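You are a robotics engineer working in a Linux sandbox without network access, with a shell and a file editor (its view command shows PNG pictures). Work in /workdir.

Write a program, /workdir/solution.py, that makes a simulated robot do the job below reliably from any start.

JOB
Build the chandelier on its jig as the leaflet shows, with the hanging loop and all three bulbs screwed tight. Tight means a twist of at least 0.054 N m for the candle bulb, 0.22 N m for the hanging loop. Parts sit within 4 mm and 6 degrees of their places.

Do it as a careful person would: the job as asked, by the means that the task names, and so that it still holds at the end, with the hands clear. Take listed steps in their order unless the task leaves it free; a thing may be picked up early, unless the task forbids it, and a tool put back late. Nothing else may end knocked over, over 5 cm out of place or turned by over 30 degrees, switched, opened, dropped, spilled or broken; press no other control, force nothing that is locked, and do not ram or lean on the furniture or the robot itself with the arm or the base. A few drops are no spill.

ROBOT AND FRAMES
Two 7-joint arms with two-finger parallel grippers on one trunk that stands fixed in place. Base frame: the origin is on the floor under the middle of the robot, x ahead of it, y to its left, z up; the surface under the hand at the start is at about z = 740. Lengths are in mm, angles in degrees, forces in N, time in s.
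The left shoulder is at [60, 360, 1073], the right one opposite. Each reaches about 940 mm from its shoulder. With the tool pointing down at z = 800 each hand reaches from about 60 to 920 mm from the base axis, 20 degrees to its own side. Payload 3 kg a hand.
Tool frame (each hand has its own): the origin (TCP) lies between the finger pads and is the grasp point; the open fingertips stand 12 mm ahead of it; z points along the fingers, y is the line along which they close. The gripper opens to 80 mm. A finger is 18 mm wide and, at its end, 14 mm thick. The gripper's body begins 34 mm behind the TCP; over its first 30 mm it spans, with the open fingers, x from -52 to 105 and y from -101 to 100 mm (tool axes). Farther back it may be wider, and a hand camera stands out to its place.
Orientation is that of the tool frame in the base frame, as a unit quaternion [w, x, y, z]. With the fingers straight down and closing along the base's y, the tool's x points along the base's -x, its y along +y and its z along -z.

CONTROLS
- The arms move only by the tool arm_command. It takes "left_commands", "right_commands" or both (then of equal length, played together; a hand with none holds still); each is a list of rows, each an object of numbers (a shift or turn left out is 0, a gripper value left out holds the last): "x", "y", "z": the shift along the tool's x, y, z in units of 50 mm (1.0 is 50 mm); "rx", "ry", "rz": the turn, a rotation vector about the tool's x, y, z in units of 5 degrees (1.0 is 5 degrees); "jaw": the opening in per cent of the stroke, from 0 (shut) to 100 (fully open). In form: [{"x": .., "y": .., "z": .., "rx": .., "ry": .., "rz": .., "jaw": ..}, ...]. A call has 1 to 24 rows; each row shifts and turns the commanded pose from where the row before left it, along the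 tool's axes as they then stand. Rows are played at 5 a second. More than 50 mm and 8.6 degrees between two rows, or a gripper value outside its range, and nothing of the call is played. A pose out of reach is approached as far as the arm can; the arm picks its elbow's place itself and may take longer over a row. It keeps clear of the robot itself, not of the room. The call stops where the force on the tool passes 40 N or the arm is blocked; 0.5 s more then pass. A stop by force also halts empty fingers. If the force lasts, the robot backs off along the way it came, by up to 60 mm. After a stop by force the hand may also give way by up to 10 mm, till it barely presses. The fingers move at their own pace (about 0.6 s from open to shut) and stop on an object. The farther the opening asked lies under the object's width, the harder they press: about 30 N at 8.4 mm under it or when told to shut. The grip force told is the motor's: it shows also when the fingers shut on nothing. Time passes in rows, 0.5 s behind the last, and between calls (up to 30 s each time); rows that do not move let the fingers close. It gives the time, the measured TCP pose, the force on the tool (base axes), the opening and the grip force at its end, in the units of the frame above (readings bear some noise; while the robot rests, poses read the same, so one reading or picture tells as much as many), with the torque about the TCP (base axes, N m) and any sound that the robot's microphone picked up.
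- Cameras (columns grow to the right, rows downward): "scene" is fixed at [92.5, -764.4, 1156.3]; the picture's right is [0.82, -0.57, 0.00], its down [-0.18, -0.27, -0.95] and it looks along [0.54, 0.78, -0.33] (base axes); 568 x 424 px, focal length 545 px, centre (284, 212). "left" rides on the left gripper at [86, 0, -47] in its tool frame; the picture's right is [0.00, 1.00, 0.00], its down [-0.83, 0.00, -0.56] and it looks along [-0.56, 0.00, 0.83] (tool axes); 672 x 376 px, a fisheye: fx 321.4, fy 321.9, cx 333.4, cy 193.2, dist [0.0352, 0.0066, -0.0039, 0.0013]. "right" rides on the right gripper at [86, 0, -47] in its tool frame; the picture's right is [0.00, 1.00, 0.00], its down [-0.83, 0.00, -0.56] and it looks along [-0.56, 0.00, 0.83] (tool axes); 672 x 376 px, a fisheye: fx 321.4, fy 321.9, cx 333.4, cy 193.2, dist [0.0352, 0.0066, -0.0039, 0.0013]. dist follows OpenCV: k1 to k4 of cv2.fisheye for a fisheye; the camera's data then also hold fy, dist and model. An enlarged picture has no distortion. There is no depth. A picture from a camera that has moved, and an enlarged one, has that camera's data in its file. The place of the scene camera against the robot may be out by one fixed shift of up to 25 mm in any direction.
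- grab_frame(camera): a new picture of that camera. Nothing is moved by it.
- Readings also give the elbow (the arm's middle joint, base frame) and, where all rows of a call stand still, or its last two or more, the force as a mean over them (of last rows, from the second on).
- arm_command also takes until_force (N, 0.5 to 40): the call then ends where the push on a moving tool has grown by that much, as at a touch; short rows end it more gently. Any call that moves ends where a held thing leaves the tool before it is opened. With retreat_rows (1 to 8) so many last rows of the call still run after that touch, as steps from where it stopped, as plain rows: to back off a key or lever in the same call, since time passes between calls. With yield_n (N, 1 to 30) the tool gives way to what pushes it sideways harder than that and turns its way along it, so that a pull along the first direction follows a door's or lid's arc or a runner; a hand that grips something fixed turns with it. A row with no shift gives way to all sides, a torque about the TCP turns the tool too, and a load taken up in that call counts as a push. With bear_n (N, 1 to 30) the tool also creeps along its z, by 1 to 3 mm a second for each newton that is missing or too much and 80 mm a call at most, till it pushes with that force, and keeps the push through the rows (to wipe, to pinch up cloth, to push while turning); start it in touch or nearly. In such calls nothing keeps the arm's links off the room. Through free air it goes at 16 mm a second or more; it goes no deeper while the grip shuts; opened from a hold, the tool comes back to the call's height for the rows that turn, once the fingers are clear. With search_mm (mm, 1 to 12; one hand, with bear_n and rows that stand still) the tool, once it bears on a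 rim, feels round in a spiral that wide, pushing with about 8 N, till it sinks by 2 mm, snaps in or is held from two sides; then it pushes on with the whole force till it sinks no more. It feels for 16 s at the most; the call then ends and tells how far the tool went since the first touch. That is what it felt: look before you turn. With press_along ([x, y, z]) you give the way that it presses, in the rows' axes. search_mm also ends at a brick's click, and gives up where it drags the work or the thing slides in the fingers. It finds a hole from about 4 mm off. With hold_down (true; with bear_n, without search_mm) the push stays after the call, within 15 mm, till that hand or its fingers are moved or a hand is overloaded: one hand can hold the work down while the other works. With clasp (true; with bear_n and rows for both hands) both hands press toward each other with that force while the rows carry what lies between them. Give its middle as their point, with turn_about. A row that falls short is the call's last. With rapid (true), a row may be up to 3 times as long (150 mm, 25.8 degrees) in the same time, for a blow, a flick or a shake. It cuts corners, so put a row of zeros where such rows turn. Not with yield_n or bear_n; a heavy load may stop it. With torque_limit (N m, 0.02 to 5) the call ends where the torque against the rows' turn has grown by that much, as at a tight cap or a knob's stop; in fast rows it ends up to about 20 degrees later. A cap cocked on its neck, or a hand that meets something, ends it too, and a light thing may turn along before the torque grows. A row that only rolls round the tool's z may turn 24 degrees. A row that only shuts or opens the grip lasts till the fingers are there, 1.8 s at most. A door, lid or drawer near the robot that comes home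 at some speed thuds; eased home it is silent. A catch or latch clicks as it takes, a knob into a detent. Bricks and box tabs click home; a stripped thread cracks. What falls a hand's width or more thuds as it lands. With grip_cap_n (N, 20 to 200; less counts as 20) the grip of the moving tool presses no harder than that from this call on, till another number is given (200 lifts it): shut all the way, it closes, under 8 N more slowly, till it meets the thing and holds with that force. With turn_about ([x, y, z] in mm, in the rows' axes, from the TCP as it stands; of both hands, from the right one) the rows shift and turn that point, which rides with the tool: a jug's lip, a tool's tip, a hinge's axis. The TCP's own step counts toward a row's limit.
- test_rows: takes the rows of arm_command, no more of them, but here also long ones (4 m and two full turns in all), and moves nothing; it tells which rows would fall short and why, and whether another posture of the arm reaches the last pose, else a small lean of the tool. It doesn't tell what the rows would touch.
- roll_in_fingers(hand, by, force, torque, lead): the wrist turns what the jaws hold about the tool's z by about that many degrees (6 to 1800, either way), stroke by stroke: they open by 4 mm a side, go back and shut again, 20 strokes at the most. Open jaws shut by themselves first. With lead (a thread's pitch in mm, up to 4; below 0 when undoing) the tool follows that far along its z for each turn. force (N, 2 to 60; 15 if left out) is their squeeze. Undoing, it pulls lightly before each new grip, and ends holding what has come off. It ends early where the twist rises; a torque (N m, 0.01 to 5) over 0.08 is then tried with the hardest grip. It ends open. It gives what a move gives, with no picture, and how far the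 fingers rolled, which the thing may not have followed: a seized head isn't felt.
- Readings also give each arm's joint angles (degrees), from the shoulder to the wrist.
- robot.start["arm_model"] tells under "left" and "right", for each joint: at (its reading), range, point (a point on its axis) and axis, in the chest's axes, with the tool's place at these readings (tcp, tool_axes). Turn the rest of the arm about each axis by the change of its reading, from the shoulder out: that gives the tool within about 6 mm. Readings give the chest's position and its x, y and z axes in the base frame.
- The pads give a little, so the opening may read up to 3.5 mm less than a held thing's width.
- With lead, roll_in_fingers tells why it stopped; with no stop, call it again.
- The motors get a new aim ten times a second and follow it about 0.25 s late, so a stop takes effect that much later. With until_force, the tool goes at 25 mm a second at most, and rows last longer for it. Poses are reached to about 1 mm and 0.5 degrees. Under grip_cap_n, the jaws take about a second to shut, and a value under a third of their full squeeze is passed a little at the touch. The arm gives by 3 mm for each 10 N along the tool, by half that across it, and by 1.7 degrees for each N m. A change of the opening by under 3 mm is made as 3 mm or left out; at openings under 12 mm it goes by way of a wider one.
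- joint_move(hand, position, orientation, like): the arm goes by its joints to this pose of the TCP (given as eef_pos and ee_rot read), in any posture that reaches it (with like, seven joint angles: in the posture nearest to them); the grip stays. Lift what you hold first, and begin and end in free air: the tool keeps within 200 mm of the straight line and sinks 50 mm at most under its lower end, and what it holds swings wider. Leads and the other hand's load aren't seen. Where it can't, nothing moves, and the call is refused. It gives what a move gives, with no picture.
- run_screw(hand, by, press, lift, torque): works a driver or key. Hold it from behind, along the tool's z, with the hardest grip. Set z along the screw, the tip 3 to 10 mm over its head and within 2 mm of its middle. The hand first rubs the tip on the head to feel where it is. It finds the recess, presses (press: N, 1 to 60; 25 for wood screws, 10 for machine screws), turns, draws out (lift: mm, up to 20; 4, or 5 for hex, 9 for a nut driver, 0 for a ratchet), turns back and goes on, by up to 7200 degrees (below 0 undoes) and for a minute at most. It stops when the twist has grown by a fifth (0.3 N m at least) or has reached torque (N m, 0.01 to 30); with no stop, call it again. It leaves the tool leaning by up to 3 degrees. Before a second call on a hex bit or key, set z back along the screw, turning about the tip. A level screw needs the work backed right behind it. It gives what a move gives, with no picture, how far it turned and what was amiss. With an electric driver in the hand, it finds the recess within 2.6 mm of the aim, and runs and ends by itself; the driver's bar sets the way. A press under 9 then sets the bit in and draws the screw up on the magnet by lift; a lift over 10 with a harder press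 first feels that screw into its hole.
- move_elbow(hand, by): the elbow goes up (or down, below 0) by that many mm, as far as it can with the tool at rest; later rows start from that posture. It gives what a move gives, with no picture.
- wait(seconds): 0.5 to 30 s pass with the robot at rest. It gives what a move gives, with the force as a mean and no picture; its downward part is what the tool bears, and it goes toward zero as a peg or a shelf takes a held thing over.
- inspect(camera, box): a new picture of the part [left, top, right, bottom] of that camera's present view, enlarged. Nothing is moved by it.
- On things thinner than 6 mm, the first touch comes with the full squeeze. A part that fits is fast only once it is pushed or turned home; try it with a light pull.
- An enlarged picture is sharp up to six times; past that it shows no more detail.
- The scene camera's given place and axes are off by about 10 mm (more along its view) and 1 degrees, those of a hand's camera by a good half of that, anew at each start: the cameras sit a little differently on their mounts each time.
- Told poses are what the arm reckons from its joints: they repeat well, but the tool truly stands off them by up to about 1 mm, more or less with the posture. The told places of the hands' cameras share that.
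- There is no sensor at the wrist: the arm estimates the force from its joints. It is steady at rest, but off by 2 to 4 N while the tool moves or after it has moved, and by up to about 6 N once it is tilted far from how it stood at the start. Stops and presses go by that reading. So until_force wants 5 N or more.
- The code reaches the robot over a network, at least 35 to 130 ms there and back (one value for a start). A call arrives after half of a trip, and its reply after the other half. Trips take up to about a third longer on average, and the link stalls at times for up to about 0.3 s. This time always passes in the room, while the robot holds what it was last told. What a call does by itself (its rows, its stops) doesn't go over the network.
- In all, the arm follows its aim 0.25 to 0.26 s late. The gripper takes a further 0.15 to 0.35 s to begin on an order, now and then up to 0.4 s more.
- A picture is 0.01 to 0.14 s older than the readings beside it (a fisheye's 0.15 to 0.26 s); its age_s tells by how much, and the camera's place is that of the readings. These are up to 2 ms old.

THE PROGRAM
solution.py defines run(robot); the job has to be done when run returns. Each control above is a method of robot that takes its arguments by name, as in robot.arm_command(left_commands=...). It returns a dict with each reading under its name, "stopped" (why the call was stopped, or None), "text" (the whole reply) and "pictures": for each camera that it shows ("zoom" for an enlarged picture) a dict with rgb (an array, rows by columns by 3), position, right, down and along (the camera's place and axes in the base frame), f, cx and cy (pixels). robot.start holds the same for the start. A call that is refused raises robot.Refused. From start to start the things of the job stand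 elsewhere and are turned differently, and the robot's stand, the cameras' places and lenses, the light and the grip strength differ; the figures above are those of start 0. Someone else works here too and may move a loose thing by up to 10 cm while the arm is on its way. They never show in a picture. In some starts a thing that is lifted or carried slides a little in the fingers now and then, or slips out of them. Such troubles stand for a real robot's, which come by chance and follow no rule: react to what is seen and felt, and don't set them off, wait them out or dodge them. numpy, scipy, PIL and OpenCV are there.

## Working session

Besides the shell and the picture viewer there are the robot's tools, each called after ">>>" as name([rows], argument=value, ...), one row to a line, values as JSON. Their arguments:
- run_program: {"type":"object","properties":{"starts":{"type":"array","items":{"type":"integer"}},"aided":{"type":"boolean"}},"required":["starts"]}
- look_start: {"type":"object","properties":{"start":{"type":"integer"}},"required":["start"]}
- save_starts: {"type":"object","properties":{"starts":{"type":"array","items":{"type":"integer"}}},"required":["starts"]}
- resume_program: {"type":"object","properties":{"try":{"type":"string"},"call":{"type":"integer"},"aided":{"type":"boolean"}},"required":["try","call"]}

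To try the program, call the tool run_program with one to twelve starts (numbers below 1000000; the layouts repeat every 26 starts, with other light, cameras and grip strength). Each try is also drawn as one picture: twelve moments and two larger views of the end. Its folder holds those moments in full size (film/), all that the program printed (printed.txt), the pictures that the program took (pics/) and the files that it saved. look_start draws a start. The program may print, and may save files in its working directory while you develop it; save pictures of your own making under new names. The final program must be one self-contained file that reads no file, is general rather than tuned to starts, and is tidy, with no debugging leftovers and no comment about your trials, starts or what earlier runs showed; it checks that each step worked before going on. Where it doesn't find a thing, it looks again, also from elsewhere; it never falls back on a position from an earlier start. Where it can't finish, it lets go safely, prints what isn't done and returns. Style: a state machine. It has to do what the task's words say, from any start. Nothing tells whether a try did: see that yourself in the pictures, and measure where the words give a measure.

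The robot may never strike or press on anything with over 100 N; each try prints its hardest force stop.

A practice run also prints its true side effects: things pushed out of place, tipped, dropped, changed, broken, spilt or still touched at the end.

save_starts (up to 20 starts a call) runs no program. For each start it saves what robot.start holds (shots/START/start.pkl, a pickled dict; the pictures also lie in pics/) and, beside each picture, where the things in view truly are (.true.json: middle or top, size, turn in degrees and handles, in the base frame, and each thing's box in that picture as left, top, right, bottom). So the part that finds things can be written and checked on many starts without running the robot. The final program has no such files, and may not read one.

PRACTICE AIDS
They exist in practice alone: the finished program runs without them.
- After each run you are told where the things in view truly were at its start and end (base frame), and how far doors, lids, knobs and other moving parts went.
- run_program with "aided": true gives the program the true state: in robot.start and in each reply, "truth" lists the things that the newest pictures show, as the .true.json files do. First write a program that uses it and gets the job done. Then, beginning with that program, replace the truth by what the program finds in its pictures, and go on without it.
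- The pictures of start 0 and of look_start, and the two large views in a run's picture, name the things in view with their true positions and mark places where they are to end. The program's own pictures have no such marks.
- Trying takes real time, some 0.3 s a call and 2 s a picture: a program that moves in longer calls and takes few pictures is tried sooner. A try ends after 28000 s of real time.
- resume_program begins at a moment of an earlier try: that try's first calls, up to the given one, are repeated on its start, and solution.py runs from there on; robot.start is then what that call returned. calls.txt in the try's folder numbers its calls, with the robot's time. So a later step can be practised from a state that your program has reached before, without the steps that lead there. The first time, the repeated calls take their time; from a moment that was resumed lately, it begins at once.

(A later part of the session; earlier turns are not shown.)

```bash
cd /workdir; cat src/g_calibration.py src/g_survey.py
```

```text
# ---------------------------------------------------------------------------------------------
# Finding the jig and calibrating the cameras on it
# ---------------------------------------------------------------------------------------------

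HUB_MARKS = np.array([(*corner, HUB_TOP) for corner in HEXAGON.polygon] + [(0, 0, STEM_TOP)])
CALIBRATION_STANCES = ((50, 15), (0, -8), (0, 22), (-50, 5), (-90, 30), (-140, 15), (-180, 34))
ROUGH_SPREAD = (12, 12, 12, 2, 2, 2)
LOOKOUTS = ((380, -30), (260, -30), (380, -280), (380, 60))


def grid(xs, ys, step):
    lines = np.arange(*xs, step), np.arange(*ys, step), [TABLE]
    return np.stack(np.meshgrid(*lines), -1).reshape(-1, 3)


def stance_over(arm, point, height, azimuth, tilt):
    """A tool pose, `height` over the table, that looks at the point; it leans as far as it must."""
    about = np.cross(UP, heading(bearing(arm.shoulder - point)))
    for lean in (0, 8, 16, 24, 32):
        rotation = turn(lean * about) @ tool_rotation(azimuth, tilt)
        camera = Pose(R=rotation) * CAMERA
        distance = (point[2] - TABLE - height - camera.p[2]) / camera.axis[2]
        stance = Pose(point - distance * camera.axis - camera.p, rotation)
        if camera.axis[2] < -0.6 and arm.strain([stance])[0] < 2.5:
            return stance
    return None


def visit(shop, arm, point, height, azimuth, tilt):
    """Points the camera at the point, if the arm can; tells whether it does."""
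    stance = stance_over(arm, point, height, azimuth, tilt)
    if stance is None:
        return False
    try:
        shop.travel(arm, stance.shifted(UP * shop.headroom(arm, stance)))
    except StepFailed:
        return False
    arm.settle()
    return True


def best_match(shape, rests, places, views, step, spread):
    scores = scan(shape, rests, places, views, step)
    rest, place = np.unravel_index(scores.argmax(), scores.shape)
    guess = rests[rest].shifted(places[place])
    return fit_shape(shape, views, guess, spread, search=step)


def find_jig(shop):
    arm = shop.arms[1]
    rests = [Pose(R=rot_z(yaw)) for yaw in range(-88, 90, 8)]
    places = grid((330, 850), (-330, 330), 6)
    for lookout in (None, *LOOKOUTS):
        if lookout:
            shop.travel(arm, Pose((*lookout, TABLE + 350), tool_rotation(180)))
        fit = best_match(SHAPES["jig with hub"], rests, places, [arm.frame()], 6, [6, 6, 6, 1, 1, 5])
        if fit.score > 0.6:
            return shop.set_jig(fit.pose)
    raise CannotFinish("the jig was not found")


def pad_marks(frames, width):
    """The outer front corners of the dark finger pads: their places, and where they are seen."""
    view = frames[0]
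    picture = np.max([frame.rgb.mean(2, np.float32) for frame in frames], 0)
    corners = np.array([(9.2, side * (width / 2 + 9.5), 10.2) for side in (-1, 1)])
    ahead, outward = np.mgrid[-17:17:0.1, -17:17:0.1]
    seen = []
    for corner in corners:
        offsets = np.stack([0 * ahead, np.sign(corner[1]) * outward, ahead], -1)
        uv = view.project(view.tool(corner + offsets))
        front, flank = np.gradient(ndimage.gaussian_filter(sample(picture, uv), 3.5))
        response = (np.maximum(ndimage.uniform_filter1d(flank, 90, 0, origin=44), 0) ** 0.5
                    * np.maximum(ndimage.uniform_filter1d(front, 60, 1, origin=29), 0))
        response[np.hypot(ahead, outward) > 8] = 0
        seen.append(uv[np.unravel_index(response.argmax(), response.shape)])
    return view, view.tool(corners), np.array(seen)


def rough_mount(views, hub):
    """The camera's shift along its view that lets the jig's outline fit best."""
    def score(mount):
        for view in views:
            view.pose = view.told * mount
        return sum(fit_shape(SHAPES["jig with hub"], [view], hub, ROUGH_SPREAD, search=30).score
                   for view in views)

    return max((Pose(UP * depth) for depth in (0, -11, 11, -22, 22)), key=score)


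def adjust(views, mount, hub, shape, spread, search=0.0, pads=None):
    """The camera's mount and the hub's pose that agree best with all the views."""
    marks = []
    for view in views:
        view.pose = view.told * mount
        fit = fit_shape(shape, [view], hub, spread, search=search)
        if fit.score > 0.45:
            marks.append((view, view.project(fit.pose(HUB_MARKS))))
    if len(marks) < 4:
        raise StepFailed("too few good views of the jig")

    def gaps(change):
        moved = hub * small_pose(change[6:])
        found = [turn_of(moved.R)[:2]]
        pairs = [(view, moved(HUB_MARKS), seen) for view, seen in marks]
        for view, points, seen in pairs + ([pads] if pads else []):
            view.pose = view.told * mount * small_pose(change[:6])
            found.append((view.project(points) - seen).ravel() * 300 / view.f)
        return np.concatenate(found)

    change = least_squares(gaps, np.zeros(12), loss="soft_l1").x
    return mount * small_pose(change[:6]), hub * small_pose(change[6:])


def facing_pockets(hub, views):
    """The hub's pose, turned so that its x points along a pocket."""
    def brightness(pose):
        pockets = pose([POCKET_RADIUS * heading(a) + HUB_TOP * UP for a in (0, 120, 240)])
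        return sum(float(sample(view.rgb, view.project(pockets)).sum()) for view in views)

    return min((hub * Pose(R=rot_z(yaw)) for yaw in (0, 180)), key=brightness)


def calibrate(shop, arm):
    """Finds how the camera sits on the hand, and how far the arm's readings are off."""
    hub, views, frames = shop.jig.pose, [], []
    for azimuth, tilt in CALIBRATION_STANCES:
        if visit(shop, arm, hub((0, 0, 110)), 320, 180 + arm.side * azimuth, tilt):
            views.append(arm.zoom(hub(HUB_MARKS), 45))
            frames.append(arm.frame())
    mount, hub = adjust(views, rough_mount(views[:3], hub), hub, SHAPES["jig with hub"], ROUGH_SPREAD, 30)
    for _ in range(2):
        frames[0].pose = frames[0].told * mount
        mount, hub = adjust(views, mount, hub, SHAPES["hub in jig"], [2, 2, 2, 0.5, 0.5, 0.5],
                            pads=pad_marks(frames, arm.width))
    hub = facing_pockets(hub, views)
    if not shop.other(arm).calibrated:
        shop.set_jig(Pose((*hub.p[:2], TABLE), rot_z(bearing(hub.R[:, 0]))))
    error = hub.p - shop.jig.pose.p
    arm.mount, arm.bias, arm.calibrated = mount, arm.bias + error, True
    arm.aim = arm.pose
    for frame in frames:
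        frame.pose, frame.tool = (frame.told * mount).shifted(-error), frame.tool.shifted(-error)
    return frames
# ---------------------------------------------------------------------------------------------
# Finding the parts and what else stands on the table
# ---------------------------------------------------------------------------------------------

# How a thing looks: how many there are, its material and a point that shows it, its ways of
# resting (as laid out, and after a fall), how finely it is searched for, and the least score.
Look = namedtuple("Look", "count material probe laid fallen step sure", defaults=(3, 0.47))


def turned_round(tipped, step, span=360):
    return [rot_z(yaw) @ tipped for yaw in range(-span // 2, span // 2, step)]


UPRIGHT, TIPPED = [np.eye(3)], turned_round(rot_y(90), 10, 180)
LOOKS = {
    "leaflet": Look(1, None, (0, 0, 0), turned_round(np.eye(3), 2, 64), [], 9, 0.55),
    "hub": Look(1, "black", (0, 0, HUB_TOP), turned_round(np.eye(3), 6, 60), []),
    "arm": Look(3, "black", (0, 0, 70), turned_round(np.eye(3), 20),
                turned_round(rot_x(90), 8) + turned_round(rot_x(-90), 8), 4, 0.35),
    "strip": Look(1, "wood", (0, 0, 15), turned_round(np.eye(3), 5, 180), [], 5),
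    "cover": Look(1, "black", (0, 0, 16), UPRIGHT, []),
    "cup": Look(3, "brass", (19, 0, 2), UPRIGHT, []),
    "collar": Look(1, "brass", (0, 0, 12), UPRIGHT, TIPPED),
    "column": Look(1, "black", (0, 0, 37), UPRIGHT, TIPPED),
    "loop": Look(1, "black", (0, 0, 16), turned_round(rot_y(107), 15), UPRIGHT),
    "bulb": Look(3, "white", (0, 0, 42), turned_round(rot_y(95), 15), []),
    "sleeve": Look(3, "cream", (0, 0, 25), UPRIGHT, TIPPED),
    "shade": Look(3, "cream", (0, 0, 55), UPRIGHT, TIPPED, 3, 0.42),
}
KEYED_PARTS, TURNED_PARTS = ("hub", "arm"), ("hub", "arm", "loop")
STANDING_HEIGHTS = {"hub": -HUB_FOOT, "arm": 8.0}


def is_upright(pose):
    return pose.axis[2] > 0.9


def nearest_rest(kind, rotation):
    """The way of resting that a part which is put down like this comes to."""
    yaws = (bearing(rotation[:, 0]), bearing(rotation[:, 2]))
    rests = [rot_z(yaws[0])] if rotation[2, 2] > 0.9 else []
    rests += [rot_z(yaws[1] - bearing(rest[:, 2])) @ rest
              for rest in LOOKS[kind].laid + LOOKS[kind].fallen if rest[2, 2] < 0.9]
    return max(rests, key=lambda rest: (rest * rotation).sum(), default=rot_z(yaws[0]))


def resting(kind, rotation):
    """The thing's pose when it rests on z = 0 in this way, with its probe over the origin."""
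    probe = rotation @ LOOKS[kind].probe
    if rotation[2, 2] > 0.9:
        height = STANDING_HEIGHTS.get(kind, 0.0)
    else:
        height = -(SHAPES[kind].surface(2.5) @ rotation.T)[:, 2].min()
    return Pose((-probe[0], -probe[1], height), rotation)


def set_on_table(kind, pose):
    """The pose that a part comes to when it is lowered on to the table like this."""
    place = vec(*pose(LOOKS[kind].probe)[:2], TABLE)
    return resting(kind, nearest_rest(kind, pose.R)).shifted(place)


def likely_places(kind, rest, places, views):
    """The places where most of the views show the thing's material."""
    if LOOKS[kind].material is None:
        return places[places[:, 0] > places[:, 0].mean()]
    probes = places + rest(LOOKS[kind].probe)
    votes = np.zeros(len(places))
    for view in views:
        uv = view.project(probes)
        shown = view.shows(uv) & (np.linalg.norm(probes - view.pose.p, axis=1) < 620)
        votes += shown * (view.shows_material(LOOKS[kind].material, uv) - 0.45)
    return places[votes > 0.6]


def refit(shop, thing, views, slack):
    """Fits a thing that rests on the table to the views, from a guess up to `slack` mm off."""
    middle = thing.pose(thing.shape.middle)
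    if not is_upright(thing.pose):
        spread = [slack, slack, 1.5, 5, 5, 8]
    else:
        spread = [slack, slack, 0.7, 0, 0, 0 if LOOKS[thing.kind].laid is UPRIGHT else 6]
    return fit_shape(thing.shape, nearest_views(views, middle, 6), thing.pose, spread, Pose(middle),
                     shop.around(thing), slack)


def find(shop, kind, count, views, places, fallen=False):
    """Up to `count` things of a kind at these places of the table; the clearest come first."""
    look, found = LOOKS[kind], []
    places = places[shop.is_bare(places)]
    for rotations in (look.laid, look.fallen if fallen else []):
        rests = [resting(kind, rotation) for rotation in rotations]
        likely = likely_places(kind, rests[0], places, views) if rests else []
        if len(likely):
            scores = scan(SHAPES[kind], rests, likely, views, look.step)
            for _ in range(count + 2):
                rest, place = np.unravel_index(scores.argmax(), scores.shape)
                if scores[rest, place] > 0.12:
                    guess = Thing(kind, rests[rest].shifted(likely[place]))
                    found.append(refit(shop, guess, views, look.step))
                    scores[:, np.linalg.norm(likely - likely[place], axis=1) < 25] = 0
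    things = []
    for fit in sorted(found, key=lambda fit: -fit.score):
        apart = all(flat_distance(fit.pose(look.probe), thing.pose(look.probe)) > 30
                    for thing in things)
        if fit.score > look.sure and apart:
            pose = facing_pockets(fit.pose, nearest_views(views, fit.pose.p, 4)) if kind == "hub" else fit.pose
            things.append(Thing(kind, pose))
    return things[:count]


def add_rack(shop):
    """The rack stands under the three arms."""
    arms = [arm.pose for arm in shop.of_kind("arm")]
    if len(arms) == 3 and not shop.of_kind("rack"):
        middle = np.mean([pose.p for pose in arms], 0)
        facing = bearing(sum(pose.R[:, 0] for pose in arms))
        shop.things.append(Thing("rack", Pose((*middle[:2], TABLE), rot_z(facing))))


def table_places(shop, step):
    x, y, _ = shop.jig.pose.p
    return grid((x - 280, x + 400), (y - 660, y + 620), step)


def overview(shop, arm, shift=0.0, azimuth=180.0):
    """Pictures of this arm's half of the table."""
    frames = []
    for ahead, aside in ((150, 0), (150, 220), (150, 440), (-130, 440), (-130, 220)):
        point = shop.jig.pose.p + vec(ahead + shift, arm.side * (aside - abs(shift)), 0)
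        if visit(shop, arm, point, 330, azimuth, 22):
            frames.append(arm.frame())
    return frames


def look_round(shop, place):
    """Pictures of a place of the table from several sides, by the nearer arm if it can."""
    frames = []
    for arm in sorted(shop.arms, key=lambda arm: flat_distance(arm.shoulder, place)):
        for azimuth in (180, 110, 250, 50, 310):
            if len(frames) < 4 and visit(shop, arm, place, 230, azimuth, 15):
                frames.append(arm.frame())
    return frames


def check_neighbours(shop, views, place):
    """Measures the loose parts near a place anew, and forgets those that are no longer there."""
    for part in shop.loose():
        if flat_distance(part.pose.p, place) < 150:
            fit = refit(shop, part, views, 4)
            if fit.score > LOOKS[part.kind].sure:
                part.pose = fit.pose
            elif fit.score:
                shop.things.remove(part)


def find_on_seat(shop, seat, views):
    """A part that has dropped on to its seat, or part of the way, if the views show one."""
    likeness = Thing(seat.kind, seat.goal)
    near = nearest_views(views, likeness.pose(likeness.shape.middle), 4)
    fit = max((fit_shape(likeness.shape, near, seat.goal.shifted(UP * height), [1, 1, 3, 2, 2, 2],
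                         None, shop.around(likeness)) for height in np.arange(-seat.thread, seat.depth + 3, 4)),
              key=lambda fit: fit.score)
    return Thing(seat.kind, fit.pose) if fit.score > 0.5 else None


def take_stock(shop, views, fallen, near=None):
    """Adds what the views show of the things not yet known; returns the kinds still missing."""
    for kind, look in LOOKS.items():
        missing = look.count - len(shop.of_kind(kind))
        if missing and (near is None or kind not in FIXTURES):
            places = table_places(shop, look.step)
            if near is not None:
                places = places[np.linalg.norm(places - near, axis=1) < 220]
            shop.things += find(shop, kind, missing, views, places, fallen)
            add_rack(shop)
            shop.arms[0].settle()
    return [kind for kind, look in LOOKS.items() if len(shop.of_kind(kind)) < look.count]
```

```bash
cd /workdir; cat src/h_planning.py
```

```text
# ---------------------------------------------------------------------------------------------
# Planning: which hand takes which part, how, and where to
# ---------------------------------------------------------------------------------------------

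# Where a part is held: the height on its axis, and its width there. A standing part is held by
# its top. A lying one is held near its foot to be passed on. To be put aside it may also be held
# askew, by so many degrees.
Hold = namedtuple("Hold", "height width")
TOP_HOLDS = {"hub": Hold(195, 10), "arm": Hold(101, 17), "cover": Hold(33.5, 24),
             "column": Hold(71, 22), "collar": Hold(14, 36), "loop": Hold(33, 34),
             "cup": Hold(15, 60), "sleeve": Hold(42, 25), "bulb": Hold(42, 32),
             "shade": Hold(96, 54)}
FOOT_HOLDS = {"arm": Hold(68, 17), "column": Hold(30, 22), "loop": Hold(7, 26),
              "sleeve": Hold(12, 25), "bulb": Hold(6, 11), "shade": Hold(55, 54)}
ASIDE_HOLDS = {"bulb": {Hold(42, 32): (0,), Hold(41, 35): (20, -20, 40, -40), Hold(32, 64): (90,)},
               "loop": {Hold(7, 26): (0,), Hold(33, 34): (0, 15, -15, 30, -30), Hold(25, 50): (90,)}}
AZIMUTHS = range(360, 0, -10)
TILTS = (0, 10, -10, 20, -20, 30, -30, 45)
DEEPEST_CONTACT = 9.5

# A grasp: tool poses for one hold with their costs, and the grips in which it leads to the seat.
Grasp = namedtuple("Grasp", "hold tools costs grips")
Choice = namedtuple("Choice", "cost tool drop", defaults=(np.inf, None, 0.0))
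# A plan: `arm` takes `part` at `tool`, and `placer` brings it in `grip` to a seat or to a spot.
Plan = namedtuple("Plan", "cost part arm hold tool placer grip spot",
                  defaults=(np.inf, *[None] * 7))


def opening_for(hold):
    return min(hold.width + 18, STROKE)


def tilt_cost(tilt):
    return 0.07 * abs(tilt) + 0.002 * tilt ** 2


def best_of(costs, tools, drops=None):
    best = int(np.argmin(costs))
    return Choice(costs[best], tools[best], 0.0 if drops is None else drops[best])


def lowest_fingertip(rotation, width):
    corners = np.array(list(product((-9.5, 9.5), (-width / 2 - 14, width / 2 + 14), [12])))
    return (corners @ rotation[2]).min()


@lru_cache(maxsize=None)
def top_grip(kind, azimuth, tilt):
    """The pose, in the tool's frame, of a part that is held by its top."""
    rotation = tool_rotation(azimuth, tilt)
    height = max(TOP_HOLDS[kind].height, 2.5 - lowest_fingertip(rotation, 0))
    return Pose(UP * height, rotation).inverse()


def rising_way(tool):
    """The most upward direction that stays midway between the fingers."""
    return across(UP, tool.R[:, 1])


def top_grasps(part):
    kind, stand = part.kind, Pose(part.pose.p, rot_z(bearing(part.pose.R[:, 0])))
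    groups = [(AZIMUTHS, 0)] if kind != "loop" else [((0, 180), 0)]
    if kind == "arm":
        groups = [([side + skew], abs(skew) / 8) for side in (90, 270) for skew in (0, 30, -30, 60, -60)]
    elif kind == "hub":
        groups = [([azimuth], 0) for azimuth in range(0, 360, 30)]
    for tilt, (azimuths, cost) in product(TILTS, groups):
        tools = [stand * top_grip(kind, azimuth, tilt).inverse() for azimuth in azimuths]
        yield Grasp(TOP_HOLDS[kind], tools, np.full(len(tools), cost + tilt_cost(tilt)),
                    [top_grip(kind, azimuths[0], tilt)])


def side_grasp(part, hold, skews, flips, tilts, grips):
    """Tool poses round a lying part, each as deep as the table allows or a little higher."""
    centre, tools, costs = part.pose(UP * hold.height), [], []
    for skew, flip, tilt, lean in product(skews, flips, tilts, (0, 12, -12, 24, -24)):
        azimuth = bearing(-part.pose.axis) + skew + flip
        tool = Pose(centre, turn(lean * heading(azimuth)) @ tool_rotation(azimuth, tilt))
        way = rising_way(tool)
        least = (TABLE + 1.5 - centre[2] - lowest_fingertip(tool.R, opening_for(hold))) / way[2]
        for rise in np.arange(max(least, 0), DEEPEST_CONTACT, 3):
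            tools.append(tool.shifted(way * rise))
            costs.append(tilt_cost(tilt) + 2 * tilt_cost(lean) + min(abs(skew) / 6, 6) + 0.1 * rise ** 2)
    return Grasp(hold, tools, np.array(costs), grips)


def grasps(part):
    kind = part.kind
    if is_upright(part.pose):
        return list(top_grasps(part))
    if kind not in FOOT_HOLDS:
        return []
    under = 90 * round(bearing(-part.pose.R[2]) / 90) if kind == "arm" else 0
    taken = [top_grip(kind, under, tilt) for tilt in (0, 10)]
    found = [side_grasp(part, FOOT_HOLDS[kind], [0], [0], (0, -12, -24), taken)]
    found += [side_grasp(part, hold, skews, (0, 180), (0, 15, -15, 30, -30), [])
              for hold, skews in ASIDE_HOLDS.get(kind, {FOOT_HOLDS[kind]: (0,)}).items()]
    return [grasp for grasp in found if grasp.tools]


def free_turns(costs):
    """For each step of a clockwise round, how many steps on from it are roomy as well."""
    ahead = np.array([np.roll(costs < 8, -step) for step in range(len(costs))])
    return np.maximum(np.cumprod(ahead, 0).sum(0) - 1, 0)


class Scene:
    """The table as it is or as it will be, for costing the hand's poses."""

    def __init__(self, shop, things, seat=None):
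        self.shop, self.seat = shop, seat
        self.relief = Relief(TABLE, [thing.surface(2.5) for thing in things])
        self.seatings = {}
        if seat:
            under = [thing for thing in things if flat_distance(thing.pose.p, seat.goal.p) < 6]
            self.under = Relief(0, [thing.surface(2) for thing in under])
            self.around = Relief(TABLE, [thing.surface(2.5) for thing in things if thing not in under])

    def holding(self, arm, hold, tools, costs=0.0):
        """The best of these tool poses for taking a part up or putting it down."""
        costs = costs + self.relief.crowding(arm, tools, hand_surface(opening_for(hold)))
        raised = [tool.shifted(UP * (TALLEST_PART + 25)) for tool in tools]
        return best_of(costs + 0.2 * arm.strain(raised), tools)

    def setting(self, arm, hold, grip, spot):
        """The best tool pose for having a part just over the spot."""
        turns = AZIMUTHS if is_upright(spot) and hold is not TOP_HOLDS["arm"] else [0]
        tools = [spot.shifted(UP * 3) * Pose(R=rot_z(yaw)) * grip.inverse() for yaw in turns]
        return self.holding(arm, hold, tools)

    def seating(self, arm, grip):
        """The best tool pose for the part in its seat, and how far short of it to let go."""
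        if (arm, grip) not in self.seatings:
            seat, surface = self.seat, hand_surface(opening_for(TOP_HOLDS[self.seat.kind]))
            tools = [seat.goal * Pose(R=rot_z(azimuth)) * grip.inverse()
                     for azimuth in ([0] if seat.kind in KEYED_PARTS else AZIMUTHS)]
            drops = np.maximum(self.under.lifts(arm, tools, surface, 3), 0)
            lowest = [tool.shifted(UP * drop) for tool, drop in zip(tools, drops)]
            costs = self.around.crowding(arm, lowest, surface)
            if seat.thread:
                costs = costs + 60 / (1 + free_turns(costs))
            costs += 0.2 * drops + 0.2 * arm.strain([tool.shifted(UP * (seat.depth + 45))
                                                           for tool in tools])
            costs[drops > np.clip(seat.depth - 25, 0, 30)] = np.inf
            self.seatings[arm, grip] = best_of(costs, tools, drops)
        return self.seatings[arm, grip]

    def pick(self, part, arms=None):
        """The best plan for just taking the part up."""
        best = Plan()
        for grasp, arm in product(grasps(part), arms or self.shop.arms):
            if grasp.costs.min() + 1 < best.cost:
                pick = self.holding(arm, *grasp[:3])
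                if pick.cost < best.cost:
                    best = Plan(pick.cost, part, arm, grasp.hold, pick.tool, arm)
        return best

    def delivery(self, part):
        """The best plan for bringing the part straight to the seat."""
        best = Plan()
        for grasp, arm in product(grasps(part), self.shop.arms):
            placer = arm if is_upright(part.pose) else self.shop.other(arm)
            for grip in grasp.grips if grasp.costs.min() + 2 < best.cost else ():
                onward = self.seating(placer, grip).cost
                if grasp.costs.min() + onward < best.cost:
                    pick = self.holding(arm, *grasp[:3])
                    if pick.cost + onward < best.cost:
                        best = Plan(pick.cost + onward, part, arm, grasp.hold, pick.tool, placer, grip)
        return best


class Planner:
    """Chooses the next move: a part to its seat, or a part out of the way or within reach."""
    MOST_MOVES = 4

    def __init__(self, shop):
        self.shop = shop
        self.verdicts = {}
        self.moves = Counter()

    def next_plan(self, seat):
        parts = [part for part in self.shop.loose() if part.kind == seat.kind]
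        awkward = [part for part in self.shop.loose() if part not in parts and self.in_the_way(part)]
        stuck = [part for part in parts if flat_distance(part.pose.p, seat.goal.p) < 20]
        parts = stuck or parts
        plan = next((plan for plan in self.options(seat, parts, awkward) if plan.part), None)
        if plan is None:
            raise CannotFinish(f"no hand can bring a {seat.kind} to its place")
        self.moves[plan.part] += plan.spot is not None
        return plan

    def options(self, seat, parts, awkward):
        """Plans in the order of preference: roomy ones before those that pass close by things."""
        limits = (TIGHT, 3 * TIGHT)
        for limit, part in product(limits, awkward):
            yield self.removal(part, limit)
        direct = min((self.scene([part], seat).delivery(part) for part in parts),
                     key=lambda plan: plan.cost)
        for limit in limits:
            if direct.cost < limit:
                yield direct
            for part in parts:
                yield self.unblocking(part, Scene.delivery, limit, seat)
            for part in parts:
                yield self.removal(part, limit)

    def scene(self, without, seat=None):
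        return Scene(self.shop, self.shop.standing(*without), seat)

    def seats_for(self, part):
        return [seat for seat in self.shop.seats if seat.kind == part.kind and seat.part in (None, part)]

    def built_before(self, seat):
        """The fixtures, and the chandelier as it stands when this seat's turn comes."""
        earlier = self.shop.seats[:self.shop.seats.index(seat)]
        fixtures = [thing for thing in self.shop.things if thing.kind in FIXTURES]
        return fixtures + [each.thing for each in earlier]

    def in_the_way(self, part):
        """Whether the growing chandelier would touch the part, or shut the hands out from it."""
        if self.verdicts.get(part, [None])[0] is not part.pose:
            whole = Relief(TABLE, [seat.thing.surface(2.5) for seat in self.shop.seats])
            later = Scene(self.shop, self.built_before(self.seats_for(part)[-1]))
            covered = whole.over(part.surface(6), 9).max() > TABLE
            self.verdicts[part] = part.pose, covered or later.pick(part).cost >= TIGHT
        return self.verdicts[part][1]

    def removal(self, part, limit):
        """A plan that puts the part aside or else, first, a neighbour that hinders this."""
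        plan = self.putting_aside(part, limit)
        return plan if plan.part else self.unblocking(part, Scene.pick, limit)

    def unblocking(self, part, attempt, limit, seat=None):
        """A plan that puts aside a neighbour which hinders the attempt."""
        places = [part.pose.p, seat.goal.p] if seat else [part.pose.p]

        def works_without(things):
            return attempt(self.scene([part, *things], seat), part).cost < limit

        def distance(thing):
            return min(flat_distance(thing.pose.p, place) for place in places)

        near = sorted((thing for thing in self.shop.movable() if thing is not part and distance(thing) < 230),
                      key=lambda thing: (thing.kind == "hub", distance(thing) - thing.surface(8)[:, 2].max()))
        if works_without([]):
            return Plan()
        while works_without(near):
            needed = list(near)
            for thing in near[::-1]:
                if works_without([other for other in needed if other is not thing]):
                    needed.remove(thing)
            for thing in needed:
                if (plan := self.putting_aside(thing, limit, places)).part:
                    return plan
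                near.remove(thing)
        return Plan()

    def spots(self, part, pose, avoid=()):
        """Free spots of the table for a part that is turned like this, with costs; best first."""
        shop, pose = self.shop, set_on_table(part.kind, pose)
        places = grid(*shop.area, 25)
        taken = shop.standing(part) + [seat.thing for seat in shop.seats]
        room = cKDTree(np.concatenate([thing.surface(8)[:, :2] for thing in taken]))
        size = np.ptp(pose(part.shape.surface(8))[:, :2], axis=0).max() / 2
        gaps = room.query(places[:, :2])[0] - size
        for place in avoid:
            gaps = np.minimum(gaps, np.linalg.norm((places - place)[:, :2], axis=1) - size - 130)
        shifts = (places - pose(part.shape.middle)) * (1, 1, 0)
        costs = 0.12 * np.maximum(110 - gaps, 0) + np.linalg.norm(shifts, axis=1) / 200
        return [(costs[i], pose.shifted(shifts[i])) for i in np.argsort(costs) if gaps[i] > 25]

    def putting_aside(self, part, limit, avoid=()):
        """The best plan that leaves the part where it can later be fetched from."""
        if self.moves[part] >= self.MOST_MOVES or (part.kind == "arm" and is_upright(part.pose)):
            return Plan()
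        now, seats = self.scene([part]), self.seats_for(part)
        seat = seats[0] if seats[0] is self.shop.next_seat() else seats[-1]
        picks = [plan for arm in self.shop.arms if (plan := now.pick(part, [arm])).cost < limit]
        waiting = [each.kind for each in self.shop.seats[self.shop.seats.index(seat):]]
        others = [thing for thing in self.shop.loose() if thing.kind in waiting and thing is not part]
        later = Scene(self.shop, self.built_before(seat) + others, seat)
        best = Plan()
        for cost, spot in self.spots(part, part.pose, avoid) if picks else ():
            if cost + 12 > best.cost:
                break
            for yaw, plan in product([0] if is_upright(part.pose) else range(0, 360, 30), picks):
                turned = spot.turned(rot_z(yaw), spot(part.shape.middle))
                grip = plan.tool.inverse() * part.pose
                there = plan.cost + now.setting(plan.arm, plan.hold, grip, turned).cost
                if there < limit and cost + there + 2 < best.cost:
                    onward = later.delivery(Thing(part.kind, turned)).cost
                    if onward < limit and cost + there + onward < best.cost:
                        best = plan._replace(cost=cost + there + onward, spot=turned)
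        return best
```

```bash
cd /workdir; cat src/i_handling.py src/j_screwing.py
```

```text
# ---------------------------------------------------------------------------------------------
# Handling parts
# ---------------------------------------------------------------------------------------------

SEEN = 0.35
HOVER = 32.0
# How far a part is held off to one side while its host is measured, and how much of that is looked at.
SIGHTINGS = {"hub": (0, 110), "arm": (0, 70), "cover": (60, 45), "cup": (35, 45), "shade": (14, 150)}


class PartLost(StepFailed):
    """A part is not where it was thought to be."""

    def __init__(self, part):
        super().__init__(f"the {part.kind} is not where it should be")
        self.part = part


def sight(shop, arm, thing, spread, search, points=None):
    """Measures a thing anew, in an enlarged picture of it or of some of its points."""
    points = thing.surface(8) if points is None else points
    view = arm.zoom(points, 6 + search)
    return fit_shape(thing.shape, [view], thing.pose, spread, Pose(points.mean(0)),
                     shop.around(thing), search)


def sight_loose(shop, arm, part):
    if is_upright(part.pose):
        spread = [4, 4, 0.7, 0, 0, 2 if part.kind in TURNED_PARTS else 0]
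    else:
        spread = [4, 4, 1, 5, 5, 8]
    fit = sight(shop, arm, part, spread, 8)
    if fit.score < SEEN:
        raise PartLost(part)
    part.pose = fit.pose


def check_grip(shop, arm):
    """Measures how the part sits in the fingers; it may have slid."""
    part = arm.load
    if not arm.holds():
        raise StepFailed(f"the {part.kind} has slipped out")
    part.pose = arm.pose * arm.grip
    view = arm.zoom(part.surface(8), 12)
    twist = 3 if part.kind in TURNED_PARTS or angle_between(part.pose.axis, arm.pose.axis) < 125 else 0
    firm, slid = (fit_shape(part.shape, [view], part.pose, spread, arm.pose, shop.around(part), search)
                  for spread, search in (([1.5, 0.7, 1, 1, 2, twist], 3), ([4, 0.7, 6, 2, 8, twist], 9)))
    fit = slid if slid.score > firm.score + 0.05 else firm
    if fit.score > 0.25:
        part.pose, arm.grip = fit.pose, arm.pose.inverse() * fit.pose


def home_in(arm, tool, way, distances):
    """Nears the tool pose in steps that each take out the error of the last."""
    for distance in distances:
        error = tool.shifted(way * distance) * arm.pose.inverse()
        if arm.feel(error * arm.aim, shift=12, until_force=12):
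            raise StepFailed("the hand met something")


def close_on(arm, part, hold, tool, way):
    """Goes the last way to the tool pose, feeling for anything in between, and grips the part."""
    if arm.feel(arm.aim.shifted(tool.p - arm.pose.p), shift=5, until_force=8):
        if (arm.pose.p - tool.p) @ way > 2:
            raise StepFailed(f"the fingers met something on the way to the {part.kind}")
        arm.feel(arm.aim.shifted(way))
    arm.jaw(0)
    if abs(arm.width + 1 - hold.width) > 4.5:
        arm.jaw(opening_for(hold))
        raise PartLost(part)
    arm.take(part)
    arm.grip.p[1] -= arm.grip(UP * hold.height)[1]


def fetch(shop, plan):
    arm, part, hold = plan.arm, plan.part, plan.hold
    shop.set_opening(arm, opening_for(hold))
    above = part.surface(8)[:, 2].max() + HOVER - plan.tool.p[2]
    shop.travel(arm, plan.tool.shifted(UP * above))
    before = part.pose
    sight_loose(shop, arm, part)
    centre = before(UP * hold.height)
    swing = turn_of(part.pose.R @ before.R.T)[2]
    tool = plan.tool.turned(rot_z(swing), centre).shifted((part.pose(UP * hold.height) - centre) * (1, 1, 0))
    if not np.isfinite(Scene(shop, shop.standing(part)).holding(arm, hold, [tool]).cost):
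        raise StepFailed(f"there is no room for the hand at the {part.kind}")
    way = rising_way(tool)
    home_in(arm, tool, way, [above - 4, above - 10])
    close_on(arm, part, hold, tool, way)
    shop.unseat(part)
    arm.move(arm.aim.shifted(UP * 35), shift=12)
    check_grip(shop, arm)


def let_go(shop, arm, part, width):
    """Opens the fingers and lifts them above the part and whatever it sits on."""
    arm.jaw(width)
    arm.load = arm.grip = None
    top = max(thing.surface(8)[:, 2].max() for thing in shop.standing()
              if flat_distance(thing.pose.p, part.pose.p) < 6)
    clear = arm.aim.shifted(rising_way(arm.aim) * 20)
    clear = Pose((*clear.p[:2], max(top + HOVER, clear.p[2])), clear.R)
    arm.move(arm.aim.shifted(rising_way(arm.aim) * 20), clear, clear, shift=15)


def put_down(shop, arm, hold, spots):
    """Sets the held part down at the first of the spots that the hand can get to."""
    part, scene = arm.load, Scene(shop, shop.standing())
    choices = (scene.setting(arm, hold, arm.grip, spot) for spot in spots)
    tool = next((choice.tool for choice in choices if np.isfinite(choice.cost)), None)
    if tool is None:
        raise StepFailed(f"there is no room to put the {part.kind} down")
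    shop.travel(arm, tool.shifted(UP * 25))
    check_grip(shop, arm)
    gap = part.surface(2.5)[:, 2].min() - set_on_table(part.kind, part.pose)(part.shape.surface(2.5))[:, 2].min()
    landing = arm.aim.shifted(-UP * gap)
    arm.feel(landing.shifted(UP * 1.5), shift=4, until_force=12)
    arm.feel(landing.shifted(-UP * 2.5), shift=2, until_force=5)
    part.pose = set_on_table(part.kind, arm.pose * arm.grip)
    let_go(shop, arm, part, opening_for(hold))
    sight_loose(shop, arm, part)


def meeting_pose(shop, giver, taking):
    """Where the giver offers the part: both hands lean toward each other, low over the table."""
    taker, relief = shop.other(giver), Scene(shop, shop.standing()).relief
    down, apart = unit(UP + taking.axis), unit(taking.axis - UP)
    outward = heading(90 * giver.side)
    rotation = np.c_[-UP, outward, np.cross(-UP, outward)] @ np.array([down, apart, np.cross(down, apart)])
    places = [shop.jig.pose.p + place for place in product((-200, -150), (-150, -75, 0, 75, 150),
                                                          (110, 150, 190, 240, 300))]
    offers = [Pose(place, rot_y(pitch) @ rotation) for place, pitch in product(places, (0, -15))]
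    costs = np.array([(offer.p[2] - TABLE) / 25 for offer in offers])
    for arm, hand in ((giver, Pose()), (taker, taking)):
        costs += 2 * np.max([relief.crowding(arm, [offer * hand * Pose(-UP * back) for offer in offers],
                                             arm.surface()) for back in range(0, 101, 20)], 0)
    if not np.isfinite(costs.min()):
        raise StepFailed("there is no room for the hands to meet")
    return offers[int(np.argmin(costs))]


def hand_over(shop, giver, grip):
    """The other hand takes the held part by its top, in this grip."""
    taker, part = shop.other(giver), giver.load
    hold = TOP_HOLDS[part.kind]

    def taking():
        roll = 0 if part.kind in TURNED_PARTS else bearing(giver.grip.R[2])
        return giver.grip * Pose(R=rot_z(roll)) * grip.inverse()

    shop.park(taker)
    taker.jaw(opening_for(hold))
    shop.travel(giver, meeting_pose(shop, giver, taking()))
    check_grip(shop, giver)
    tool, back = giver.pose * taking(), part.pose.axis
    shop.fly(taker, tool.shifted(back * 100))
    taker.move(tool.shifted(back * 60), tool.shifted(back * 60), shift=20)
    view = taker.zoom(part.surface(8), 10)
    fit = fit_shape(part.shape, [view], part.pose, [2, 2, 2, 2, 2, 2], giver.pose,
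                    [(fingers(giver.width), giver.pose)], 5)
    if fit.score < SEEN:
        raise StepFailed(f"the {taker.name} camera does not see the {part.kind}")
    part.pose, giver.grip = fit.pose, giver.pose.inverse() * fit.pose
    tool = giver.pose * taking()
    home_in(taker, tool, back, [48, 40])
    try:
        close_on(taker, part, hold, tool, back)
    except StepFailed as failure:
        taker.move(tool.shifted(back * 60), shift=15)
        raise StepFailed(f"the {taker.name} hand did not get the {part.kind}") from failure
    giver.jaw(giver.width + 16)
    giver.load = giver.grip = None
    giver.move(giver.aim * Pose(-UP * 40), giver.aim * Pose(-UP * 100), shift=20)
    check_grip(shop, taker)


def holding_at(arm, goal):
    """The tool pose, nearest to the present one, that has the held part at the goal."""
    if arm.load.kind not in KEYED_PARTS:
        now = arm.pose * arm.grip
        goal = Pose(goal.p, aligning(now.axis, goal.axis) @ now.R)
    return goal * arm.grip.inverse()


def sight_host(shop, arm, seat, tool):
    """Hovers over the seat, a wide part held off to one side, and measures what it goes on."""
    host, (aside, extent) = seat.base, SIGHTINGS.get(seat.kind, (14, 45))
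    hover = tool.shifted(UP * (seat.depth + 22) - aside * heading(bearing(tool.R[:, 0])))
    lift = Scene(shop, shop.standing()).relief.lifts(arm, [hover], arm.surface(), 9)[0]
    shop.travel(arm, hover.shifted(UP * max(lift, 0)))
    check_grip(shop, arm)
    points = host.surface(5)
    mouth = seat.goal((-ARM_SPAN, 0, 35) if seat.kind == "arm" else UP * seat.depth)
    points = points[np.linalg.norm(points - mouth, axis=1) < extent]
    fit = sight(shop, arm, host, [2, 2, 0.4, 0.4, 0.4, seat.kind in KEYED_PARTS], 5, points)
    if fit.score > SEEN:
        host.pose = fit.pose
    arm.move(Pose((*holding_at(arm, seat.goal).p[:2], arm.aim.p[2]), arm.aim.R), shift=20)


def insert(shop, arm, seat):
    """Slides the held part on to its seat, as far as the hand can follow it."""
    choice = Scene(shop, shop.standing(), seat).seating(arm, arm.grip)
    if not np.isfinite(choice.cost):
        raise StepFailed(f"the {arm.name} hand cannot bring the {seat.kind} to its seat")
    arm.trying = choice.tool
    sight_host(shop, arm, seat, choice.tool)
    tool, way = holding_at(arm, seat.goal), seat.goal.axis

    def left():
        return (arm.pose.p - tool.p) @ way

    home_in(arm, tool, way, [seat.depth + gap for gap in (14, 8, 3)])
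    lowest, before = choice.drop or -3, np.inf
    for _ in range(7):
        arm.feel(arm.aim.shifted(-way * (left() - lowest)), shift=2.5, until_force=5)
        blocked, before = abs(left() - before) < 1.5, left()
        if blocked and (left() > seat.depth - 5 or seat.kind in KEYED_PARTS):
            arm.play([{}] * 2, bear_n=5, search_mm=3, press_along=list(-way @ arm.pose.R))
            arm.aim, before = arm.pose, np.inf
        if not arm.holds():
            raise StepFailed(f"the {seat.kind} has slipped out")
        if left() < choice.drop + 2.5:
            break
    if left() > max(choice.drop + 2.5, seat.depth - 25):
        raise StepFailed(f"the {seat.kind} does not go on")
    arm.load.pose = seat.upright(Pose(seat.goal.p, (arm.pose * arm.grip).R))


def check_seated(shop, arm, seat, part):
    """Makes sure that the part is down on its seat; a part that is stuck higher up is found."""
    part.pose = seat.upright(Pose(seat.goal(-UP * seat.thread), part.pose.R))
    spread = [2, 2, 2, 1, 1, 2 if part.kind in TURNED_PARTS else 0]
    fit = sight(shop, arm, part, spread, 5)
    if fit.score > SEEN and seat.bears(fit.pose):
        part.pose = fit.pose
        return
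    heights = np.arange(0, seat.depth + seat.thread + 6, 6)
    view = arm.zoom(np.concatenate([part.surface(8), part.surface(8) + UP * heights[-1]]), 8)
    fit = max((fit_shape(part.shape, [view], part.pose.shifted(UP * height), spread, None,
                         shop.around(part), 4) for height in heights), key=lambda fit: fit.score)
    if fit.score < SEEN + 0.1:
        raise PartLost(part)
    part.pose = fit.pose
    if not seat.bears(fit.pose):
        raise StepFailed(f"the {part.kind} is not down on its seat")
# ---------------------------------------------------------------------------------------------
# Screwing
# ---------------------------------------------------------------------------------------------

# A thread: its pitch, the twist (N m) that counts as tight and the one to aim at, degrees for
# each row, and where to grip the part and how wide to open round it.
Thread = namedtuple("Thread", "pitch tight aim swing hold opening")
THREADS = {"bulb": Thread(2.5, 0.054, 0.28, 8, Hold(42, 32), 48),
           "loop": Thread(1.4, 0.22, 0.42, 6, Hold(44, 6), 46)}
TWIST_MARGIN = 0.07


class Crank:
    """Turns a part on its thread, stroke by stroke, within the sweep that the hand has room for.

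    The hand starts at the sweep's beginning, with the part in its fingers or between them.
    The twist's reading has an offset, which shows whenever the fingers open after a stroke.
    """

    def __init__(self, shop, arm, seat):
        self.arm, self.seat, self.part, self.thread = arm, seat, seat.part, THREADS[seat.kind]
        self.rotation, self.angle, self.turned = arm.aim.R, 0.0, 0.0
        self.offsets, self.borne = [], []
        tools = [arm.aim.turned(rot_z(azimuth), self.part.pose.p) for azimuth in AZIMUTHS]
        costs = Scene(shop, shop.standing(), seat).around.crowding(arm, tools, hand_surface(50))
        steps = max(2, free_turns(np.r_[0, 0, 0, costs[3:]])[0])
        while steps > 2 and not arm.reaches(tools[1:steps + 1]):
            steps -= 1
        self.sweep = 10.0 * steps

    def turn(self, angle, **options):
        """Turns the gripped part clockwise, following the thread; returns why it was stopped."""
        arm, start, lead = self.arm, self.arm.aim, self.thread.pitch / 360
        steps = np.linspace(0, angle, math.ceil(angle / self.thread.swing - 0.01) + 1)[1:]
        poses = [start.turned(rot_z(-step), self.part.pose.p).shifted(-UP * lead * step)
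                 for step in steps]
        before = bearing(arm.pose.R[:, 0])
        stopped = arm.feel(*poses, swing=8.5, **options)
        short = (angle - before + bearing(arm.pose.R[:, 0]) + 60) % 360 - 60
        self.angle, self.turned = self.angle + angle - short, self.turned + angle - short
        sunk = min(lead * self.turned, self.seat.thread)
        self.part.pose = Pose((*self.part.pose.p[:2], self.seat.goal.p[2] - sunk),
                              rot_z(short - angle) @ self.part.pose.R)
        if "torque" not in stopped if stopped else short > 5:
            raise StepFailed(f"the {self.part.kind} could not be turned: {stopped or 'out of reach'}")
        return stopped

    def twist(self):
        """The twist on the part; it reads true only after a clockwise turn."""
        return self.arm.read("moment")[2] - np.median(self.offsets or [0])

    def nip_up(self):
        """Turns on in small steps while the twist rises; tells whether it has risen."""
        twists = [self.twist()]
        while sum(twists[-2:]) < 2 * self.thread.aim and len(twists) < 14:
            if self.angle > self.sweep + 6:
                break
            if len(twists) > 6 and max(twists[-3:]) < 0.15:
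                return False
            self.turn(2)
            twists.append(self.twist())
        return True

    def stroke(self):
        """Turns to the end of the sweep, or until the part has come to bear."""
        step = 4
        while self.sweep - self.angle > 3:
            stopped = self.turn(min(self.sweep - self.angle, step), torque_limit=0.25)
            if (stopped or self.twist() > 0.2) and self.nip_up():
                break
            step = 24 * self.thread.swing

    def release(self):
        """Opens the fingers; the twist falls by as much as the part has borne."""
        arm, before = self.arm, self.arm.read("moment")[2]
        arm.jaw(self.thread.opening)
        arm.load = arm.grip = None
        self.offsets.append(arm.read("moment")[2])
        self.borne.append(before - self.offsets[-1])

    def is_tight(self):
        return sum(self.borne[-2:]) > 2 * (self.thread.tight + TWIST_MARGIN)

    def grip(self):
        self.arm.jaw(0)
        if abs(self.arm.width + 1 - self.thread.hold.width) > 4.5:
            raise StepFailed(f"the fingers did not get the {self.part.kind}")

    def turn_back(self):
        """Takes the open hand back: for a bulb all the way, for the loop to its flat sides."""
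        arm, start = self.arm, 0.0
        if self.part.kind == "loop":
            start = (bearing(self.rotation[:, 1]) - bearing(self.part.pose.R[:, 0])) % 180
        if start > self.sweep - 10:
            raise StepFailed(f"there is no room to turn the {self.part.kind}")
        centre = self.part.pose(UP * self.thread.hold.height)
        angles = np.linspace(self.angle, start, math.ceil(abs(self.angle - start) / 8) + 2)
        arm.move(*(Pose(centre, rot_z(-angle) @ self.rotation) for angle in angles), swing=8.5)
        home_in(arm, arm.aim, UP, [0])
        self.angle = start

    def centre(self):
        """Brings the chandelier's arm back to the middle of its play, by its bulb."""
        arm, sideways = self.arm, self.seat.base.pose.R[:, 1]
        error = (self.seat.home - arm.pose.p) @ sideways
        if abs(error) > 1:
            self.grip()
            home_in(arm, arm.pose.shifted(error * sideways), UP, [0, 0])


def reach_round(shop, seat):
    """Brings an open hand round a part that stands on its thread; returns that arm."""
    scene, thread = Scene(shop, shop.standing(), seat), THREADS[seat.kind]
    choice, arm = min(((scene.seating(arm, top_grip(seat.kind, 0, tilt)), arm)
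                       for arm, tilt in product(shop.arms, (0, 10))), key=lambda pair: pair[0].cost)
    if not np.isfinite(choice.cost):
        raise CannotFinish(f"no hand can turn the {seat.kind}")
    arm.trying = choice.tool
    shop.set_opening(arm, thread.opening)
    shop.travel(arm, choice.tool.shifted(UP * 55))
    fit = sight(shop, arm, seat.part, [1, 1, 4, 2, 2, 10 if seat.kind == "loop" else 0], 8)
    if fit.score < SEEN:
        raise PartLost(seat.part)
    seat.part.pose = seat.upright(fit.pose)
    tool = Pose(seat.part.pose(UP * thread.hold.height), choice.tool.R)
    if arm.feel(tool, shift=5, until_force=10):
        raise StepFailed(f"the fingers met something on the way to the {seat.kind}")
    return arm


def screw_tight(shop, seat):
    """Screws the part down on its seat until it is tight; returns the arm that did it."""
    thread = THREADS[seat.kind]
    arm = next((arm for arm in shop.arms if arm.load), None) or reach_round(shop, seat)
    try:
        crank = Crank(shop, arm, seat)
        if arm.load:
            arm.feel(arm.aim.shifted(-UP))
            crank.turn(min(crank.sweep, 120), torque_limit=0.6)
            crank.release()
        while not crank.is_tight():
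            if crank.turned > 360 * (seat.thread / thread.pitch + 2):
                raise StepFailed(f"the {seat.kind} does not come tight")
            crank.turn_back()
            crank.grip()
            crank.stroke()
            crank.release()
        if seat.kind == "bulb":
            crank.centre()
        return arm
    finally:
        let_go(shop, arm, seat.part, thread.opening)
```

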